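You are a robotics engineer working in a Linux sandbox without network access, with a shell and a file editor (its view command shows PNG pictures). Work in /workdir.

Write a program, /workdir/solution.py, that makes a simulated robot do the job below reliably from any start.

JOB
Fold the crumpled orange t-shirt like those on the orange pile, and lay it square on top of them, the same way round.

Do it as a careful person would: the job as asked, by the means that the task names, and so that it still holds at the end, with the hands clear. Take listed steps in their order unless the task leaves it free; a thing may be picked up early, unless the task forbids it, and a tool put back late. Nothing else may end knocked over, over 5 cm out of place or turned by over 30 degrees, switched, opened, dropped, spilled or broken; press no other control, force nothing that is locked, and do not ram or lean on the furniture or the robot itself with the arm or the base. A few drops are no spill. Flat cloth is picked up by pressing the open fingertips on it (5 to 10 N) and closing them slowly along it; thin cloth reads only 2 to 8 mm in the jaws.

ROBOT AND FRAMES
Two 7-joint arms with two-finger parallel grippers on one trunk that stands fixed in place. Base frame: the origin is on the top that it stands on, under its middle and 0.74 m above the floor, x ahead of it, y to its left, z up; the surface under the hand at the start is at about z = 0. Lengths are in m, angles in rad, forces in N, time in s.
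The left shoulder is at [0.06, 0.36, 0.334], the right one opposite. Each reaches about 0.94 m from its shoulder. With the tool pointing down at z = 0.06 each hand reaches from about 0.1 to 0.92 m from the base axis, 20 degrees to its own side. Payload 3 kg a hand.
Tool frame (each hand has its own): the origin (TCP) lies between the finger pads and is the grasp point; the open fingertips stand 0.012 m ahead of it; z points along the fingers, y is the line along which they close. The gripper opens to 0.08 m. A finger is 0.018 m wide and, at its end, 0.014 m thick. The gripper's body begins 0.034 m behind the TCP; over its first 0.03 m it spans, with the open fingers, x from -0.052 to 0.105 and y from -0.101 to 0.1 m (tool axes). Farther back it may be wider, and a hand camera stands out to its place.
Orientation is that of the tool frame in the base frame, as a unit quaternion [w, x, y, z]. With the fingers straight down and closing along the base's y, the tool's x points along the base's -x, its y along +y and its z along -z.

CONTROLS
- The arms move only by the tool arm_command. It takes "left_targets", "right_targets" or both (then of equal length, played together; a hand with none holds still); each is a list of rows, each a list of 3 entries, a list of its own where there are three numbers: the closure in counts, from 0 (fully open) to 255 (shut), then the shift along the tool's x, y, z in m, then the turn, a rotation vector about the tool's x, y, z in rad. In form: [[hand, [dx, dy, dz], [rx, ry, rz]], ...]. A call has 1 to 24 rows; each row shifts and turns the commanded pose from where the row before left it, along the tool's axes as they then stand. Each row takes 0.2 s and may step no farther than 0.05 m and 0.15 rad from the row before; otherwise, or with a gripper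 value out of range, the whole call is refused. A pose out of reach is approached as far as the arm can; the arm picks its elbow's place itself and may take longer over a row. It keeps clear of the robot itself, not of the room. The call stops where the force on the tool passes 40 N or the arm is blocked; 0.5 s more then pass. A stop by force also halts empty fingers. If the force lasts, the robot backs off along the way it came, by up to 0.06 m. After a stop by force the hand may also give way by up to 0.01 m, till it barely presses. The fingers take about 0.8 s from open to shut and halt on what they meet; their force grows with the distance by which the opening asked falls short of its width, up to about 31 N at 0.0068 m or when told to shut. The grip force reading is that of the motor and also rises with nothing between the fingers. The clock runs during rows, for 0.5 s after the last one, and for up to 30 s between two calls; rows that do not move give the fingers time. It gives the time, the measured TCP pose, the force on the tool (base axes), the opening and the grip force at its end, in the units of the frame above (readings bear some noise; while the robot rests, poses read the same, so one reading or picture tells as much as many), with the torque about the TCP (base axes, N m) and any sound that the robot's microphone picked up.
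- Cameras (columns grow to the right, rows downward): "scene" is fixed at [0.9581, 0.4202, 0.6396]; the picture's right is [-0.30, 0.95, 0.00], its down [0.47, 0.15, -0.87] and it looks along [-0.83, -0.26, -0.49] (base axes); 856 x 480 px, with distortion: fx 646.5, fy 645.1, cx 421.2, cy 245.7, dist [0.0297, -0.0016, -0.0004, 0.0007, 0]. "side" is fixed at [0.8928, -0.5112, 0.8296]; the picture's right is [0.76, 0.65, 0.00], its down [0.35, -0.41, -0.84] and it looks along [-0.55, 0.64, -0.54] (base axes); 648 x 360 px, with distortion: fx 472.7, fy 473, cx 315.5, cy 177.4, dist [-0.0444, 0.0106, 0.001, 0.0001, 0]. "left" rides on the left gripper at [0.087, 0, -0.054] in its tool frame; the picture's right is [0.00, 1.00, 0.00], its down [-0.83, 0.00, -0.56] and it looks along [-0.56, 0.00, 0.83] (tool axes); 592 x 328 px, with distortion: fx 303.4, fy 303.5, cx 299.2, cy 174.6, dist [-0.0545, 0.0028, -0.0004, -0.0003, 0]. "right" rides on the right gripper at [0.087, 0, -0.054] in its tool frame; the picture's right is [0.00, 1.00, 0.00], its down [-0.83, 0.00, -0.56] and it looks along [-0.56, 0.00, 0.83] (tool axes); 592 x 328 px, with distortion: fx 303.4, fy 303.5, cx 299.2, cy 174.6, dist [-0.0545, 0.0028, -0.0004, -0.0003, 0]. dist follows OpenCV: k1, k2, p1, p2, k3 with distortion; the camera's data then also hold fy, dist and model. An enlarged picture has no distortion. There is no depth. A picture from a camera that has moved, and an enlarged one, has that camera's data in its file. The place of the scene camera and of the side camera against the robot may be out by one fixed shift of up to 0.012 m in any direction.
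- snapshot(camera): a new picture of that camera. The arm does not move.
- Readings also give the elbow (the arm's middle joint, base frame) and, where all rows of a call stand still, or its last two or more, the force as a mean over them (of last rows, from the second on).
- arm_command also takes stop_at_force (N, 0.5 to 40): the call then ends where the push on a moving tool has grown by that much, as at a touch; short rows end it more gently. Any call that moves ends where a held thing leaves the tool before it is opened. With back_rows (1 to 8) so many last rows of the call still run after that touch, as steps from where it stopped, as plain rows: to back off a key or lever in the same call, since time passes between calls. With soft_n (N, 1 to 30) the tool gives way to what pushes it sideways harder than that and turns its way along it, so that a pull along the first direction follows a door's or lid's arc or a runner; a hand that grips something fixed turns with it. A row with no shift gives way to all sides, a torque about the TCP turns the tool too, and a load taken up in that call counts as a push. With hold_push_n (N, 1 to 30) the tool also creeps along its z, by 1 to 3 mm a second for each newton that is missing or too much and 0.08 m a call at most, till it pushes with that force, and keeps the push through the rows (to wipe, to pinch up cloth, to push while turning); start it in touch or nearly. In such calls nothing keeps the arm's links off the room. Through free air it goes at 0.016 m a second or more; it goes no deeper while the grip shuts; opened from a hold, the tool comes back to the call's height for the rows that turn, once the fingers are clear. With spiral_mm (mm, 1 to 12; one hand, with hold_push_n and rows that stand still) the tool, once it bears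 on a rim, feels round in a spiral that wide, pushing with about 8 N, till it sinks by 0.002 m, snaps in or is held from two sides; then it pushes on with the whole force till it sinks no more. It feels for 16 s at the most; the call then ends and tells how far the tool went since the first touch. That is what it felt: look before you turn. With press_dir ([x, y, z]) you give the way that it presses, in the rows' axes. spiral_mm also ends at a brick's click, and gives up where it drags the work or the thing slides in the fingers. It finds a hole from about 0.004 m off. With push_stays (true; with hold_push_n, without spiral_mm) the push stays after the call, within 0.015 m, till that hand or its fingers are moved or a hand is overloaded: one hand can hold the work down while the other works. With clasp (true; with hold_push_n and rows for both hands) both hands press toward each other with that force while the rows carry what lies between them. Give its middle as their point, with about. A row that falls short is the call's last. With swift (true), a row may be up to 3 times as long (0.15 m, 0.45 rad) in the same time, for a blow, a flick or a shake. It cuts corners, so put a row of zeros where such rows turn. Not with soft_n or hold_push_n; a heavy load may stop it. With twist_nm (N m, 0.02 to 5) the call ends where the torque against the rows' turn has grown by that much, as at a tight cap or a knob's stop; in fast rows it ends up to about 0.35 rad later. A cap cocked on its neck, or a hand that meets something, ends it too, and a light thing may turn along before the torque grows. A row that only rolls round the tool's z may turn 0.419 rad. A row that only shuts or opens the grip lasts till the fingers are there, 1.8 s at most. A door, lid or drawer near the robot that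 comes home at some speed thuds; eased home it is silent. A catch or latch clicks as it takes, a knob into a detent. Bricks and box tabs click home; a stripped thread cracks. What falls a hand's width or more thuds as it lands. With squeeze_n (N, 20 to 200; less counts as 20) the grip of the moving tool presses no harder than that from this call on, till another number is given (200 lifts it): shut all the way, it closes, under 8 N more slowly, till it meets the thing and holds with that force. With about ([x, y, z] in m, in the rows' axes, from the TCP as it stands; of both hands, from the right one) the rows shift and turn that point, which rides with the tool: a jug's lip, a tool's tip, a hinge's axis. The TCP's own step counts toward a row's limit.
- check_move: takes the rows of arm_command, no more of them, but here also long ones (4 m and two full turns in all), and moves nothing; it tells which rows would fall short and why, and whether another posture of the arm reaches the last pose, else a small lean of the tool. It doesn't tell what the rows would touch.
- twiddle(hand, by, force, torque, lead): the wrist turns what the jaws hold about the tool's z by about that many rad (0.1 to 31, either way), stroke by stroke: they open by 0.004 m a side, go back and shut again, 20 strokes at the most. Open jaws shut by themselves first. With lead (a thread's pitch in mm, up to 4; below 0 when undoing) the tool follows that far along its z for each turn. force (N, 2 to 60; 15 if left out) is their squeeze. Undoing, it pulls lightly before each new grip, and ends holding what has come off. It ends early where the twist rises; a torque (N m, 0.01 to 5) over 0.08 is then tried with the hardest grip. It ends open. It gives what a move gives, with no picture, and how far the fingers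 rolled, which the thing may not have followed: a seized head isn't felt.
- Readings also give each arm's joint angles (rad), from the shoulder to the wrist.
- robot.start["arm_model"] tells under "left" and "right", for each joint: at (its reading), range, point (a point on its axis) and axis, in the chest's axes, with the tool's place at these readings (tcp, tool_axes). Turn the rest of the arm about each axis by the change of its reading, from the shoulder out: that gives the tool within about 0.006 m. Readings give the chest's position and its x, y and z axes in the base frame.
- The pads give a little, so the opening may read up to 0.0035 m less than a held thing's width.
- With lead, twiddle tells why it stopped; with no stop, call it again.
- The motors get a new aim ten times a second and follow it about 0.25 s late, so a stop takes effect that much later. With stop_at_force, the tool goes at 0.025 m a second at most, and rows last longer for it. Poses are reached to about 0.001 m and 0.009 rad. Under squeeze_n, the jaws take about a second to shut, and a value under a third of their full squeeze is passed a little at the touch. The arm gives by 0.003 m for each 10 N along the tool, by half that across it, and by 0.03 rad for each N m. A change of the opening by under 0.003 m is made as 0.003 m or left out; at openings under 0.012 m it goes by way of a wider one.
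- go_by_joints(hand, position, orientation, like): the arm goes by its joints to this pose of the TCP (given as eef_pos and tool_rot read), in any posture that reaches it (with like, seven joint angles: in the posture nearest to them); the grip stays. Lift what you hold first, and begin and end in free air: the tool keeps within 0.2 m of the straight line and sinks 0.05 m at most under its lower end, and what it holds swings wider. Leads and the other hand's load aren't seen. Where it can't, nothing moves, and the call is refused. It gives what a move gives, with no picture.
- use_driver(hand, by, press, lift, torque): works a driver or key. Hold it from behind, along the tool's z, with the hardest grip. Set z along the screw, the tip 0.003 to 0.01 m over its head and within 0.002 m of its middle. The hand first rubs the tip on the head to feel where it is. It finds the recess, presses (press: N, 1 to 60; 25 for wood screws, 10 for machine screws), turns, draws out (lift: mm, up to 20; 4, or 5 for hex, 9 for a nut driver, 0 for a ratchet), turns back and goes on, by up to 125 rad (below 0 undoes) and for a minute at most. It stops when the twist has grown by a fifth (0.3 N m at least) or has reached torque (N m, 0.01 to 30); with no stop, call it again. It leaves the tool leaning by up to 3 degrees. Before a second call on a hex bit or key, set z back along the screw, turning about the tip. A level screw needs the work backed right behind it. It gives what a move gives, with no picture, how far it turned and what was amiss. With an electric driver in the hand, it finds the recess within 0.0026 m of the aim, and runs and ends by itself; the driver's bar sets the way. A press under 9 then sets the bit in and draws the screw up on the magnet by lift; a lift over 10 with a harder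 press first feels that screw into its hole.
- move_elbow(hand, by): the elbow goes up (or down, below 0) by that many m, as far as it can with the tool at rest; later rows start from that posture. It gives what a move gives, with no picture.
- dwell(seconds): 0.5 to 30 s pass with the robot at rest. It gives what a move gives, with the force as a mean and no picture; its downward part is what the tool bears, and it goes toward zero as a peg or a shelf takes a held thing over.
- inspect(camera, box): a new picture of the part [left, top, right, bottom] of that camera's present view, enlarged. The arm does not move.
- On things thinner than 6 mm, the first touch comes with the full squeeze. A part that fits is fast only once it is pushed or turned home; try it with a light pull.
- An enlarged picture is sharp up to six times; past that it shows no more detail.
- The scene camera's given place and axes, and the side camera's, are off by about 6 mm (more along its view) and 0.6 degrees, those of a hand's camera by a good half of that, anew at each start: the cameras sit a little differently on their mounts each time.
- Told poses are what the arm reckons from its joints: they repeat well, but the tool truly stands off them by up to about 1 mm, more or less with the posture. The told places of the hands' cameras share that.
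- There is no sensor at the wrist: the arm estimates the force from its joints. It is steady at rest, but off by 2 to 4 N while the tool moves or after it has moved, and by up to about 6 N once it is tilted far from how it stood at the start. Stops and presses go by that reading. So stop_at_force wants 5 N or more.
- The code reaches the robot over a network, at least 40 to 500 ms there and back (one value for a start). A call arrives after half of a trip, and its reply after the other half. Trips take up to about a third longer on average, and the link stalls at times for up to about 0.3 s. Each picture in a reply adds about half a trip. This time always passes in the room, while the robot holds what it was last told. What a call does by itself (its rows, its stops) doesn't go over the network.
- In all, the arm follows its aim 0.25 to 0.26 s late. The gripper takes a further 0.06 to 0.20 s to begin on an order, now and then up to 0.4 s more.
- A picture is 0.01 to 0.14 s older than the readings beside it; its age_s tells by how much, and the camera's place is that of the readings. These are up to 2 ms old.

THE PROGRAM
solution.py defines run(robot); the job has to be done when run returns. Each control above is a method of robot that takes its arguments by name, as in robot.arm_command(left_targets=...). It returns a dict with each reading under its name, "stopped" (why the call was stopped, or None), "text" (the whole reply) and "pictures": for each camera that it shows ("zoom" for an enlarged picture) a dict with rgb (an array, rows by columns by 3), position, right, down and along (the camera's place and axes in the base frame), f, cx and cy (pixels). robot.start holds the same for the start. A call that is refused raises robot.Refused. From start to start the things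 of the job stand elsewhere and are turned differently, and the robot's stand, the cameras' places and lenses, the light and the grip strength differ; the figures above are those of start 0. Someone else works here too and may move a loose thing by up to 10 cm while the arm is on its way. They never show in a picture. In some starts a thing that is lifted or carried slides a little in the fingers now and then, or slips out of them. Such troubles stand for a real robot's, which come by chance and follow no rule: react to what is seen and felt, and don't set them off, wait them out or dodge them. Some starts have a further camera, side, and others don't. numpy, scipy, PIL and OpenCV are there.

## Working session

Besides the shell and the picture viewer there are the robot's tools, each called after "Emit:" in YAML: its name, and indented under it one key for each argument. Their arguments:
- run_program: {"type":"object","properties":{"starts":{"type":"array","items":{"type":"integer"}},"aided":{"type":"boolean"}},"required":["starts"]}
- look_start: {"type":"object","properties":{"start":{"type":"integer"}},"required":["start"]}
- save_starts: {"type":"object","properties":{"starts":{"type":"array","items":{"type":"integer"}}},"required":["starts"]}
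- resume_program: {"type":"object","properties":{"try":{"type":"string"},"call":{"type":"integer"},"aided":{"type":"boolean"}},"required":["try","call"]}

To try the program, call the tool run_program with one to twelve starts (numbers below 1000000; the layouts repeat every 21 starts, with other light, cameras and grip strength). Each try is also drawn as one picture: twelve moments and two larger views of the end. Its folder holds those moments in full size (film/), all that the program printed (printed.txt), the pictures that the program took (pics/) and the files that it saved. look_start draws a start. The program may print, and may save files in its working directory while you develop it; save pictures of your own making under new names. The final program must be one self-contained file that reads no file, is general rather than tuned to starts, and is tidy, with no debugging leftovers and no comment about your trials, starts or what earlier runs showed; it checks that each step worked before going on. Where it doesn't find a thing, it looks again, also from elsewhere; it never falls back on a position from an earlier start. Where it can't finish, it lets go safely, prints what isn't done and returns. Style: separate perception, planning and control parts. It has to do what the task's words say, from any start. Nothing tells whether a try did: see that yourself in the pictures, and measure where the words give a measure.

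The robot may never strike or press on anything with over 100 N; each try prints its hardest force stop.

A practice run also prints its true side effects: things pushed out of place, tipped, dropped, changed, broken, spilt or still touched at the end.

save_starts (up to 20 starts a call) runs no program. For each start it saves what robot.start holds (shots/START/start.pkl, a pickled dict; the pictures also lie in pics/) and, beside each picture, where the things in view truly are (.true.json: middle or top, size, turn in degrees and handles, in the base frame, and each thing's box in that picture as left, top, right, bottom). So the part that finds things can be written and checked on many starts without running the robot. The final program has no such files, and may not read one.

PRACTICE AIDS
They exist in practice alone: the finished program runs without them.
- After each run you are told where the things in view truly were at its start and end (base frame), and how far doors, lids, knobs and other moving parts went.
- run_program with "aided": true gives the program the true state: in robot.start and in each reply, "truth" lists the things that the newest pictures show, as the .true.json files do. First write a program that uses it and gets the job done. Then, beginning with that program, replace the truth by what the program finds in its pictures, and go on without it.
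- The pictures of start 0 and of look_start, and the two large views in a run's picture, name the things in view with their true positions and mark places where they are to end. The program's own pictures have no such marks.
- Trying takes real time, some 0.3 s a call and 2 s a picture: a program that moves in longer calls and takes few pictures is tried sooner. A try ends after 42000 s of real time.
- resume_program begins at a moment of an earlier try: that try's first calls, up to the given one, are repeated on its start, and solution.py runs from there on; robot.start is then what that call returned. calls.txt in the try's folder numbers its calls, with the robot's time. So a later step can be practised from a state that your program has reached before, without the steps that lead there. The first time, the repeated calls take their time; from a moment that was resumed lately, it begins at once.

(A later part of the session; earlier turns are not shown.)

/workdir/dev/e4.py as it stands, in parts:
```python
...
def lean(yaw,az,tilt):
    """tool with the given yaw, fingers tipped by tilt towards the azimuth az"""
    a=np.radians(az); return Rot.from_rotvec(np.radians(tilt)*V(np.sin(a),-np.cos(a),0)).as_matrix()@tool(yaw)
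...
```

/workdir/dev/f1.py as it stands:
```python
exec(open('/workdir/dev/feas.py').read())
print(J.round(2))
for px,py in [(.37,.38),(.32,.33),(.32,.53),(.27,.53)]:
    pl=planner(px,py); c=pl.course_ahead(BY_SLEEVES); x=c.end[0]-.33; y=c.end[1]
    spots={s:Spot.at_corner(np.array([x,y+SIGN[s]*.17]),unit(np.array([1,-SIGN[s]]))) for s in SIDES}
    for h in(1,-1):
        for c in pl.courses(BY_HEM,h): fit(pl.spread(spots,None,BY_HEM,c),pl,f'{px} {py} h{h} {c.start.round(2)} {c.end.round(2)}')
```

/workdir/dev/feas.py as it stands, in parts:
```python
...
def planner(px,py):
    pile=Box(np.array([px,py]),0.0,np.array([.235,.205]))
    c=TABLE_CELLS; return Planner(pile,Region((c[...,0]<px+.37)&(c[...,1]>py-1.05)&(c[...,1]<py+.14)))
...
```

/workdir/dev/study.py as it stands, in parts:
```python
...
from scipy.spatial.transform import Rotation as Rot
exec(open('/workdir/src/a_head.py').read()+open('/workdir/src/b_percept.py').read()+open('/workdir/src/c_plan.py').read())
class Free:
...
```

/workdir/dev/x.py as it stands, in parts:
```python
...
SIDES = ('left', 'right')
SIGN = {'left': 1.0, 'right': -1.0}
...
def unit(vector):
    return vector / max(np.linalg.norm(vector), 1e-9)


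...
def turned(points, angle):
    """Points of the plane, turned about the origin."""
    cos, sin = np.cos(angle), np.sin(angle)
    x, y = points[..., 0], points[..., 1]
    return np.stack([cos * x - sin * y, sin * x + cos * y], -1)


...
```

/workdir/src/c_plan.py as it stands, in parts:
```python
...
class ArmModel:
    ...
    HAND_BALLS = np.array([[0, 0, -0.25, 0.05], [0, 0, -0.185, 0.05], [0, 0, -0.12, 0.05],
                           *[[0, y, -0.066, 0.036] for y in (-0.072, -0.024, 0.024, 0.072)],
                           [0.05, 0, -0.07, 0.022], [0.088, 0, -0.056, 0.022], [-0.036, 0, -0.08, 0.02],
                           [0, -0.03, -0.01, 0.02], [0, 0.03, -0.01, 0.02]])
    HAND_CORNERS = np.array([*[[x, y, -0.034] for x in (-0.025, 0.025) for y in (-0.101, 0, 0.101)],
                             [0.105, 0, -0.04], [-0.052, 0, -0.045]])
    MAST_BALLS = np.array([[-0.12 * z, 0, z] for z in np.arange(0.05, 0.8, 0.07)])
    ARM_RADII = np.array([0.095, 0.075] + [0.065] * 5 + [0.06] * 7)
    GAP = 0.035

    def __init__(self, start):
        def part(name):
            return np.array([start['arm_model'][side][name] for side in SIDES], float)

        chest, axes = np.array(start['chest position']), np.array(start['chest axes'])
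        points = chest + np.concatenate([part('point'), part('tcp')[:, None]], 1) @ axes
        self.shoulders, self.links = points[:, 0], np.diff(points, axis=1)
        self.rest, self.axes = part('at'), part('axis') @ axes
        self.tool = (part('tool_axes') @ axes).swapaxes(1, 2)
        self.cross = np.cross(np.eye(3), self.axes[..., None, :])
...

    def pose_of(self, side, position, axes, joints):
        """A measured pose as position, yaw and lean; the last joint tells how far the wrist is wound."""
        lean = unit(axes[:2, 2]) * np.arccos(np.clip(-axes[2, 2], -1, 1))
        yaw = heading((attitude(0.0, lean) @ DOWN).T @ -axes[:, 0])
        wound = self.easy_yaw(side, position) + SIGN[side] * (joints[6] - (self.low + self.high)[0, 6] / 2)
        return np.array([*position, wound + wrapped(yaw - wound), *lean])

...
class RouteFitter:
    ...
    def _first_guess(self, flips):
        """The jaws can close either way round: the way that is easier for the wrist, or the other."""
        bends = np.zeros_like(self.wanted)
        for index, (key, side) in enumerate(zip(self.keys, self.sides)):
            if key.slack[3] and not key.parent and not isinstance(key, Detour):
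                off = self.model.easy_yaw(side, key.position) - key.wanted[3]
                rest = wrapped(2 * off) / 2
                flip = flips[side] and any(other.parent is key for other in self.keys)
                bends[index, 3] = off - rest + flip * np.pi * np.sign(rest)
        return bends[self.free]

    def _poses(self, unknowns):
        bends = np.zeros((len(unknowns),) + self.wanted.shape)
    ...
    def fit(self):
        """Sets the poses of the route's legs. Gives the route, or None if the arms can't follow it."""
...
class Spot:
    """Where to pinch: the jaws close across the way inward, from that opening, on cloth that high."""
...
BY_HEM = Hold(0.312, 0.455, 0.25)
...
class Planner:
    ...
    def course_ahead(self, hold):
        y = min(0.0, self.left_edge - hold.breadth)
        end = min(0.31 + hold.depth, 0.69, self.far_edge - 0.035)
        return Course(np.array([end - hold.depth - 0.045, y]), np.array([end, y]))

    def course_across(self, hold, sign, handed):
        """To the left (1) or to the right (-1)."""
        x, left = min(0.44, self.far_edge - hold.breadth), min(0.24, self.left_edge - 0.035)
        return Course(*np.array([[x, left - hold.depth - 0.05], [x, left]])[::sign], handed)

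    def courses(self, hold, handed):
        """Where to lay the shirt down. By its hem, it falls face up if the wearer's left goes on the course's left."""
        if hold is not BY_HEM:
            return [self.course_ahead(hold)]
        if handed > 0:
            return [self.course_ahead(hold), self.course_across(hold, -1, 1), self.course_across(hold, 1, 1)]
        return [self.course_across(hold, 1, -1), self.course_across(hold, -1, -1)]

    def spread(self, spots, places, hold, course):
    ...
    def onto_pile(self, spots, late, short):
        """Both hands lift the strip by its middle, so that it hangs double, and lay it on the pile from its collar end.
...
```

```bash
cd /workdir; python3 - <<'EOF'
s=open('src/c_plan.py').read()
s=s.replace('''    def pose_of(self, side, position, axes, joints):''','''    def lacking_lean(self, side, pose):
        """The lean to add to a pose, away from the shoulder, that brings the wrist within the arm's length."""
        offset = pose[:3] - self.shoulders[SIDES.index(side)]
        outward, tilts = unit(offset[:2]), np.linspace(-0.8, 1.3, 43)
        wrists = [np.linalg.norm(offset[:2]), offset[2]] + turned(self.WRIST, tilts)
        least = tilts[np.maximum(np.linalg.norm(wrists, axis=1), self.LENGTH).argmin()]
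        return outward * max(least - pose[4:] @ outward, 0)

    def pose_of(self, side, position, axes, joints):''')
s=s.replace('''    GAP = 0.035
''','''    GAP = 0.035
    LENGTH = 0.7                            # from the shoulder to the wrist, nearly stretched
    WRIST = np.array([-0.088, 0.21])        # outward and up from the TCP, with the fingers down
''')
s=s.replace('''        """The jaws can close either way round: the way that is easier for the wrist, or the other."""
''','''        """The jaws can close either way round: the way that is easier for the wrist, or the other.

        Far from its shoulder a hand has to lean.
        """
''')
s=s.replace('''                bends[index, 3] = off - rest + flip * np.pi * np.sign(rest)
''','''                bends[index, 3] = off - rest + flip * np.pi * np.sign(rest)
            if key.slack[4] and not isinstance(key, Detour):
                bends[index, 4:] = self.model.lacking_lean(side, self._poses(bends[self.free][None])[1][0, index])
''')
s=s.replace("x, left = min(0.44, self.far_edge - hold.breadth), min(0.24, self.left_edge - 0.035)","x, left = min(0.42, self.far_edge - hold.breadth), min(0.24, self.left_edge - 0.035)")
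open('src/c_plan.py','w').write(s)
EOF
OMP_NUM_THREADS=1 python3 dev/f1.py
```

```text
[[ 0.41 -0.3  -0.02  1.54  0.16  2.22  0.47]
 [ 0.41 -0.3  -0.02  1.54  0.16  2.22  0.47]]
0.37 0.38 h1 [0.19 0.  ] [0.69 0.  ] ok   cost 0.3 [0.0, 0.0, 0.0, 0.0, 0.0, 0.0, 0.0, 0.0] leg 0.2/15 cpu 1.0
0.37 0.38 h1 [0.42 0.22] [ 0.42 -0.29] NONE cost 197.9 [7.3, 3.7, 3.4, 0.0, 0.0, 2.0, 0.0, 0.2] leg 13.0/15 cpu 4.2
0.37 0.38 h1 [ 0.42 -0.29] [0.42 0.22] NONE cost 596.8 [10.1, 13.9, 9.2, 0.0, 0.0, 0.0, 0.5, 0.0] leg 13.0/15 cpu 2.8
0.37 0.38 h-1 [ 0.42 -0.29] [0.42 0.22] ok   cost 2.7 [0.5, 0.0, 0.0, 0.0, 0.0, 0.0, 0.0, 0.0] leg 4.7/15 cpu 1.1
0.37 0.38 h-1 [0.42 0.22] [ 0.42 -0.29] ok   cost 3.3 [0.1, 0.0, 0.6, 0.0, 0.0, 0.0, 0.0, 0.5] leg 10.0/15 cpu 1.0
0.32 0.33 h1 [ 0.15 -0.04] [ 0.65 -0.04] ok   cost 0.5 [0.1, 0.0, 0.0, 0.0, 0.0, 0.0, 0.0, 0.1] leg 8.0/15 cpu 1.6
0.32 0.33 h1 [0.42 0.17] [ 0.42 -0.34] ok   cost 18.9 [1.3, 0.2, 1.0, 0.0, 0.0, 0.0, 0.0, 0.0] leg 12.0/15 cpu 4.7
0.32 0.33 h1 [ 0.42 -0.34] [0.42 0.17] ok   cost 15.4 [1.1, 0.6, 2.3, 0.0, 0.0, 0.0, 0.7, 0.1] leg 8.0/15 cpu 5.9
0.32 0.33 h-1 [ 0.42 -0.34] [0.42 0.17] ok   cost 6.3 [0.5, 0.5, 0.0, 0.0, 0.0, 0.0, 0.1, 0.0] leg 3.0/15 cpu 5.2
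0.32 0.33 h-1 [0.42 0.17] [ 0.42 -0.34] ok   cost 3.2 [0.1, 0.2, 0.2, 0.0, 0.0, 0.0, 0.0, 0.1] leg 12.0/15 cpu 2.4
0.32 0.53 h1 [0.15 0.  ] [0.65 0.  ] ok   cost 0.0 [0.0, 0.0, 0.0, 0.0, 0.0, 0.0, 0.0, 0.0] leg 0.2/15 cpu 3.0
0.32 0.53 h1 [0.42 0.24] [ 0.42 -0.26] NONE cost 101.7 [4.7, 3.3, 1.0, 0.0, 0.0, 0.9, 0.0, 0.0] leg 12.0/15 cpu 5.2
0.32 0.53 h1 [ 0.42 -0.26] [0.42 0.24] NONE cost 26.2 [2.5, 0.9, 2.4, 0.0, 0.0, 0.0, 0.0, 0.0] leg 13.0/15 cpu 5.6
0.32 0.53 h-1 [ 0.42 -0.26] [0.42 0.24] ok   cost 2.7 [0.5, 0.5, 0.2, 0.0, 0.0, 0.0, 0.0, 0.0] leg 3.0/15 cpu 1.0
0.32 0.53 h-1 [0.42 0.24] [ 0.42 -0.26] ok   cost 2.0 [0.2, 0.0, 0.4, 0.0, 0.0, 0.0, 0.0, 0.0] leg 10.0/15 cpu 1.0
0.27 0.53 h1 [0.1 0. ] [0.6 0. ] ok   cost 1.0 [0.3, 0.0, 0.0, 0.0, 0.0, 0.0, 0.0, 0.0] leg 4.3/15 cpu 1.5
0.27 0.53 h1 [0.39 0.24] [ 0.39 -0.26] NONE cost 75.4 [5.5, 0.6, 0.2, 0.0, 0.0, 0.1, 0.0, 0.0] leg 9.0/15 cpu 6.4
0.27 0.53 h1 [ 0.39 -0.26] [0.39 0.24] ok   cost 41.2 [2.3, 0.0, 2.4, 0.0, 0.0, 0.0, 0.0, 0.0] leg 10.0/15 cpu 5.5
0.27 0.53 h-1 [ 0.39 -0.26] [0.39 0.24] ok   cost 3.9 [0.3, 0.1, 0.1, 0.0, 0.0, 0.0, 0.0, 0.0] leg 3.0/15 cpu 2.2
0.27 0.53 h-1 [0.39 0.24] [ 0.39 -0.26] ok   cost 3.0 [0.5, 0.1, 0.2, 0.0, 0.0, 0.0, 0.0, 0.0] leg 3.0/15 cpu 2.2
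```

```bash
cd /workdir; python3 - <<'EOF'
s=open('src/c_plan.py').read()
s=s.replace('''        if hold is not BY_HEM:
            return [self.course_ahead(hold)]
        if handed > 0:
            return [self.course_ahead(hold), self.course_across(hold, -1, 1), self.course_across(hold, 1, 1)]
        return [self.course_across(hold, 1, -1), self.course_across(hold, -1, -1)]
''','''        if hold is BY_HEM and handed < 0:
            return [self.course_across(hold, sign) for sign in (-1, 1)]
        return [self.course_ahead(hold)]
''').replace('''    def course_across(self, hold, sign, handed):
        """To the left (1) or to the right (-1)."""''','''    def course_across(self, hold, sign):
        """To the left (1) or to the right (-1), with the left hand on the course's right."""''').replace("[::sign], handed)","[::sign], handed=-1)")
open('src/c_plan.py','w').write(s)
EOF
cat > dev/f2.py <<'EOF'
exec(open('/workdir/dev/feas.py').read())
def spots_of(m,up):
    l=turned(np.array(up,float),-np.pi/2); return {s:Spot(np.array(m)+SIGN[s]*l*.072,l,.003,.08,-SIGN[s]*l*.2) for s in SIDES}
if __name__=='__main__':
  for px,py,late,short in eval(sys.argv[1]):
    pl=planner(px,py)
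    for m,up in eval(sys.argv[2]): fit(pl.onto_pile(spots_of(m,up),late,short),pl,f'{px} {py} late {late} short {short} up {up}',len(sys.argv)>3)
EOF
export OMP_NUM_THREADS=1; python3 dev/f2.py "[(x,y,0,0) for x,y in LAY]" "[((.46,0),(-1,0))]" & python3 dev/f2.py "[(x,y,0,0) for x,y in LAY[:2]]" "[((.42,-.03),(0,1)),((.42,-.03),(0,-1))]" > /tmp/a; wait; cat /tmp/a
```

```text
0.37 0.38 late 0 short 0 up (-1, 0) ok   cost 3.3 [0.0, 0.0, 0.4, 0.0, 0.0, 0.3, 0.0, 0.0] leg 3.0/17 cpu 2.2
0.37 0.48 late 0 short 0 up (-1, 0) ok   cost 1.2 [0.0, 0.0, 0.0, 0.0, 0.0, 0.0, 0.0, 0.3] leg 11.0/17 cpu 1.3
0.37 0.58 late 0 short 0 up (-1, 0) NONE cost 688.7 [5.9, 14.8, 0.9, 0.0, 0.0, 0.3, 1.5, 0.9] leg 13.0/17 cpu 2.2
0.32 0.38 late 0 short 0 up (-1, 0) ok   cost 5.6 [0.1, 0.0, 0.6, 0.0, 0.0, 0.4, 0.0, 0.3] leg 3.0/17 cpu 2.7
0.32 0.33 late 0 short 0 up (-1, 0) ok   cost 4.6 [0.0, 0.0, 0.6, 0.0, 0.0, 0.4, 0.0, 0.2] leg 4.0/17 cpu 2.2
0.32 0.48 late 0 short 0 up (-1, 0) ok   cost 1.8 [0.0, 0.0, 0.7, 0.0, 0.0, 0.0, 0.0, 0.5] leg 9.0/17 cpu 1.3
0.32 0.53 late 0 short 0 up (-1, 0) ok   cost 2.7 [0.3, 0.0, 0.0, 0.0, 0.0, 0.0, 0.0, 0.2] leg 10.0/17 cpu 1.6
0.27 0.53 late 0 short 0 up (-1, 0) NONE cost 31.8 [1.1, 2.8, 2.3, 0.0, 0.0, 0.0, 0.0, 0.1] leg 8.0/17 cpu 4.5
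0.37 0.38 late 0 short 0 up (0, 1) ok   cost 2.4 [0.0, 0.0, 0.2, 0.0, 0.0, 0.0, 0.0, 0.0] leg 6.4/17 cpu 1.1
0.37 0.38 late 0 short 0 up (0, -1) ok   cost 1.9 [0.0, 0.0, 0.1, 0.0, 0.0, 0.0, 0.0, 0.1] leg 4.0/17 cpu 4.3
0.37 0.48 late 0 short 0 up (0, 1) ok   cost 2.5 [0.0, 0.0, 0.4, 0.0, 0.0, 0.0, 0.0, 0.0] leg 6.5/17 cpu 2.0
0.37 0.48 late 0 short 0 up (0, -1) ok   cost 2.4 [0.0, 0.1, 0.1, 0.0, 0.0, 0.0, 0.0, 0.1] leg 5.0/17 cpu 4.7
```

```bash
cd /workdir; export OMP_NUM_THREADS=1; python3 dev/f2.py "[(.37,.58,0,.03),(.37,.58,0,.05),(.37,.58,0,.07),(.27,.53,.015,0),(.27,.53,.03,0),(.27,.53,.0,0.02),(.27,.53,.015,0.02),(.325,.54,0,0),(.375,.49,0,0)]" "[((.46,0),(-1,0))]" > /tmp/a & python3 dev/f2.py "[(.37,.38,0,0),(.32,.38,0,0),(.37,.48,0,0),(.32,.53,0,0),(.37,.58,0,.06)]" "[((.46,0),(-1,0))]" 1 | grep -v -E "return|leave" | awk '!/reach/ || /0.02,/' ; wait; cat /tmp/a
```

```text
0.37 0.38 late 0 short 0 up (-1, 0) ok   cost 3.3 [0.0, 0.0, 0.4, 0.0, 0.0, 0.3, 0.0, 0.0] leg 3.0/17 cpu 2.9
    reach {'l': [0.46, 0.07, 0.12, 1.53, 0.02, -0.23], 'r': [0.46, -0.07, 0.12, 1.57, -0.0, 0.47]}
    reach {'l': [0.46, 0.07, 0.02, 1.57, 0.0, -0.23], 'r': [0.46, -0.07, 0.02, 1.57, -0.0, 0.45]}
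    lift {'l': [0.46, 0.07, 0.13, 1.61, 0.0, -0.28], 'r': [0.46, -0.07, 0.13, 1.57, 0.0, 0.39]}
    lift {'l': [0.46, 0.07, 0.32, 1.54, 0.02, -0.29], 'r': [0.46, -0.07, 0.32, 1.57, -0.0, 0.38]}
    lay {'l': [0.32, 0.42, 0.32, 1.57, -0.19, -0.32], 'r': [0.32, 0.28, 0.32, 1.57, -0.2, 0.36]}
    lay {'l': [0.24, 0.45, 0.3, 1.56, -0.58, -0.33], 'r': [0.24, 0.31, 0.3, 1.57, -0.61, 0.37]}
    lay {'l': [0.24, 0.45, 0.28, 1.56, -0.58, -0.33], 'r': [0.24, 0.31, 0.28, 1.57, -0.61, 0.37]}
    lay {'l': [0.4, 0.45, 0.12, 1.56, -0.34, -0.32], 'r': [0.4, 0.31, 0.12, 1.57, -0.35, 0.36]}
    lay {'l': [0.46, 0.45, 0.08, 1.56, -0.29, -0.32], 'r': [0.46, 0.31, 0.08, 1.57, -0.3, 0.36]}
0.32 0.38 late 0 short 0 up (-1, 0) ok   cost 5.6 [0.1, 0.0, 0.6, 0.0, 0.0, 0.4, 0.0, 0.3] leg 3.0/17 cpu 3.5
    reach {'l': [0.46, 0.07, 0.12, 1.5, -0.02, -0.2], 'r': [0.46, -0.07, 0.12, 1.53, 0.01, 0.49]}
    reach {'l': [0.46, 0.07, 0.02, 1.47, 0.0, -0.19], 'r': [0.46, -0.07, 0.02, 1.53, 0.01, 0.45]}
    lift {'l': [0.46, 0.07, 0.13, 1.36, 0.03, -0.13], 'r': [0.46, -0.07, 0.13, 1.52, -0.03, 0.41]}
    lift {'l': [0.46, 0.07, 0.32, 1.35, 0.15, -0.21], 'r': [0.46, -0.07, 0.32, 1.53, 0.04, 0.36]}
    lay {'l': [0.32, 0.42, 0.32, 1.5, -0.22, -0.33], 'r': [0.32, 0.28, 0.32, 1.52, -0.23, 0.34]}
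    lay {'l': [0.18, 0.45, 0.3, 1.4, -0.77, -0.28], 'r': [0.18, 0.31, 0.3, 1.52, -1.07, 0.3]}
    lay {'l': [0.18, 0.45, 0.28, 1.4, -0.73, -0.24], 'r': [0.18, 0.31, 0.28, 1.52, -1.04, 0.32]}
    lay {'l': [0.35, 0.45, 0.12, 1.45, -0.38, -0.31], 'r': [0.35, 0.31, 0.12, 1.52, -0.38, 0.35]}
    lay {'l': [0.41, 0.45, 0.08, 1.46, -0.29, -0.31], 'r': [0.41, 0.31, 0.08, 1.53, -0.31, 0.34]}
0.37 0.48 late 0 short 0 up (-1, 0) ok   cost 1.2 [0.0, 0.0, 0.0, 0.0, 0.0, 0.0, 0.0, 0.3] leg 11.0/17 cpu 1.2
    reach {'l': [0.46, 0.07, 0.02, -1.54, -0.0, -0.2], 'r': [0.46, -0.07, 0.02, 1.58, -0.0, 0.2]}
    lift {'l': [0.46, 0.07, 0.13, -1.54, -0.0, -0.21], 'r': [0.46, -0.07, 0.13, 1.58, -0.0, 0.2]}
    lift {'l': [0.46, 0.07, 0.32, -1.54, -0.0, -0.2], 'r': [0.46, -0.07, 0.32, 1.58, -0.0, 0.2]}
    lay {'l': [0.32, 0.52, 0.32, -1.54, -0.2, -0.2], 'r': [0.32, 0.38, 0.32, 1.58, -0.2, 0.2]}
    lay {'l': [0.24, 0.55, 0.3, -1.54, -0.6, -0.2], 'r': [0.24, 0.41, 0.3, 1.58, -0.59, 0.23]}
    lay {'l': [0.24, 0.55, 0.28, -1.54, -0.6, -0.2], 'r': [0.24, 0.41, 0.28, 1.58, -0.59, 0.23]}
    lay {'l': [0.4, 0.55, 0.12, -1.54, -0.35, -0.2], 'r': [0.4, 0.41, 0.12, 1.58, -0.26, 0.39]}
    lay {'l': [0.46, 0.55, 0.08, -1.52, -0.28, 0.11], 'r': [0.46, 0.41, 0.08, 1.58, -0.12, 0.52]}
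0.32 0.53 late 0 short 0 up (-1, 0) ok   cost 2.7 [0.3, 0.0, 0.0, 0.0, 0.0, 0.0, 0.0, 0.2] leg 10.0/17 cpu 1.6
    reach {'l': [0.46, 0.07, 0.02, -1.56, -0.0, -0.15], 'r': [0.46, -0.07, 0.02, 1.56, 0.0, 0.2]}
    lift {'l': [0.46, 0.07, 0.13, -1.56, -0.02, -0.32], 'r': [0.46, -0.07, 0.13, 1.56, 0.0, 0.2]}
    lift {'l': [0.46, 0.07, 0.32, -1.56, -0.0, -0.25], 'r': [0.46, -0.07, 0.32, 1.56, -0.0, 0.2]}
    lay {'l': [0.32, 0.57, 0.32, -1.56, -0.2, -0.2], 'r': [0.32, 0.43, 0.32, 1.56, -0.14, 0.36]}
    lay {'l': [0.18, 0.6, 0.3, -1.55, -0.59, -0.2], 'r': [0.18, 0.46, 0.3, 1.55, -0.6, 0.34]}
    lay {'l': [0.18, 0.6, 0.28, -1.55, -0.58, -0.19], 'r': [0.18, 0.46, 0.28, 1.54, -0.67, 0.33]}
    lay {'l': [0.35, 0.6, 0.12, -1.56, -0.35, -0.21], 'r': [0.35, 0.46, 0.12, 1.56, -0.24, 0.46]}
    lay {'l': [0.41, 0.6, 0.08, -1.54, -0.29, 0.13], 'r': [0.41, 0.46, 0.08, 1.57, -0.05, 0.74]}
0.37 0.58 late 0 short 0.06 up (-1, 0) ok   cost 5.2 [0.0, 0.1, 0.0, 0.0, 0.0, 0.0, 0.0, 0.2] leg 11.0/21 cpu 2.0
    reach {'l': [0.46, 0.07, 0.02, -1.57, -0.0, -0.18], 'r': [0.46, -0.07, 0.02, 1.57, 0.0, 0.2]}
    lift {'l': [0.46, 0.07, 0.13, -1.57, -0.0, -0.2], 'r': [0.46, -0.07, 0.13, 1.57, -0.0, 0.2]}
    lift {'l': [0.46, 0.07, 0.32, -1.57, -0.0, -0.2], 'r': [0.46, -0.07, 0.32, 1.57, 0.0, 0.2]}
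    lay {'l': [0.32, 0.59, 0.32, -1.57, -0.2, -0.2], 'r': [0.32, 0.45, 0.32, 1.57, -0.1, 0.5]}
    lay {'l': [0.24, 0.62, 0.3, -1.57, -0.6, -0.2], 'r': [0.24, 0.48, 0.3, 1.57, -0.52, 0.56]}
    lay {'l': [0.24, 0.62, 0.28, -1.57, -0.6, -0.2], 'r': [0.24, 0.48, 0.28, 1.57, -0.53, 0.51]}
    lay {'l': [0.4, 0.59, 0.12, -1.57, -0.35, -0.19], 'r': [0.4, 0.45, 0.12, 1.58, -0.15, 0.68]}
    lay {'l': [0.46, 0.65, 0.08, -1.57, -0.29, 0.14]}
0.37 0.58 late 0 short 0.03 up (-1, 0) NONE cost 2519.6 [11.9, 14.1, 2.4, 0.0, 0.0, 0.0, 0.0, 0.6] leg 6.0/21 cpu 3.6
0.37 0.58 late 0 short 0.05 up (-1, 0) ok   cost 6.3 [0.1, 0.1, 0.3, 0.0, 0.0, 0.1, 0.0, 0.0] leg 3.0/21 cpu 7.3
0.37 0.58 late 0 short 0.07 up (-1, 0) ok   cost 4.0 [0.0, 0.1, 0.0, 0.0, 0.0, 0.0, 0.0, 0.0] leg 12.0/21 cpu 2.1
0.27 0.53 late 0.015 short 0 up (-1, 0) NONE cost 70.2 [0.2, 0.0, 5.0, 0.0, 0.0, 0.0, 0.0, 0.0] leg 8.0/17 cpu 3.9
0.27 0.53 late 0.03 short 0 up (-1, 0) ok   cost 4.1 [0.2, 0.0, 0.5, 0.0, 0.0, 0.1, 0.0, 0.0] leg 9.0/17 cpu 2.2
0.27 0.53 late 0.0 short 0.02 up (-1, 0) NONE cost 43.0 [2.2, 2.2, 3.6, 0.0, 0.0, 0.0, 0.0, 0.0] leg 8.0/21 cpu 3.6
0.27 0.53 late 0.015 short 0.02 up (-1, 0) ok   cost 18.4 [1.9, 0.0, 2.2, 0.0, 0.0, 0.1, 0.0, 0.0] leg 8.0/21 cpu 5.4
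0.325 0.54 late 0 short 0 up (-1, 0) ok   cost 6.1 [0.3, 0.1, 0.4, 0.0, 0.0, 0.2, 0.0, 0.0] leg 3.0/17 cpu 5.4
0.375 0.49 late 0 short 0 up (-1, 0) ok   cost 1.4 [0.0, 0.0, 0.0, 0.0, 0.0, 0.0, 0.0, 0.1] leg 11.0/17 cpu 1.7
```

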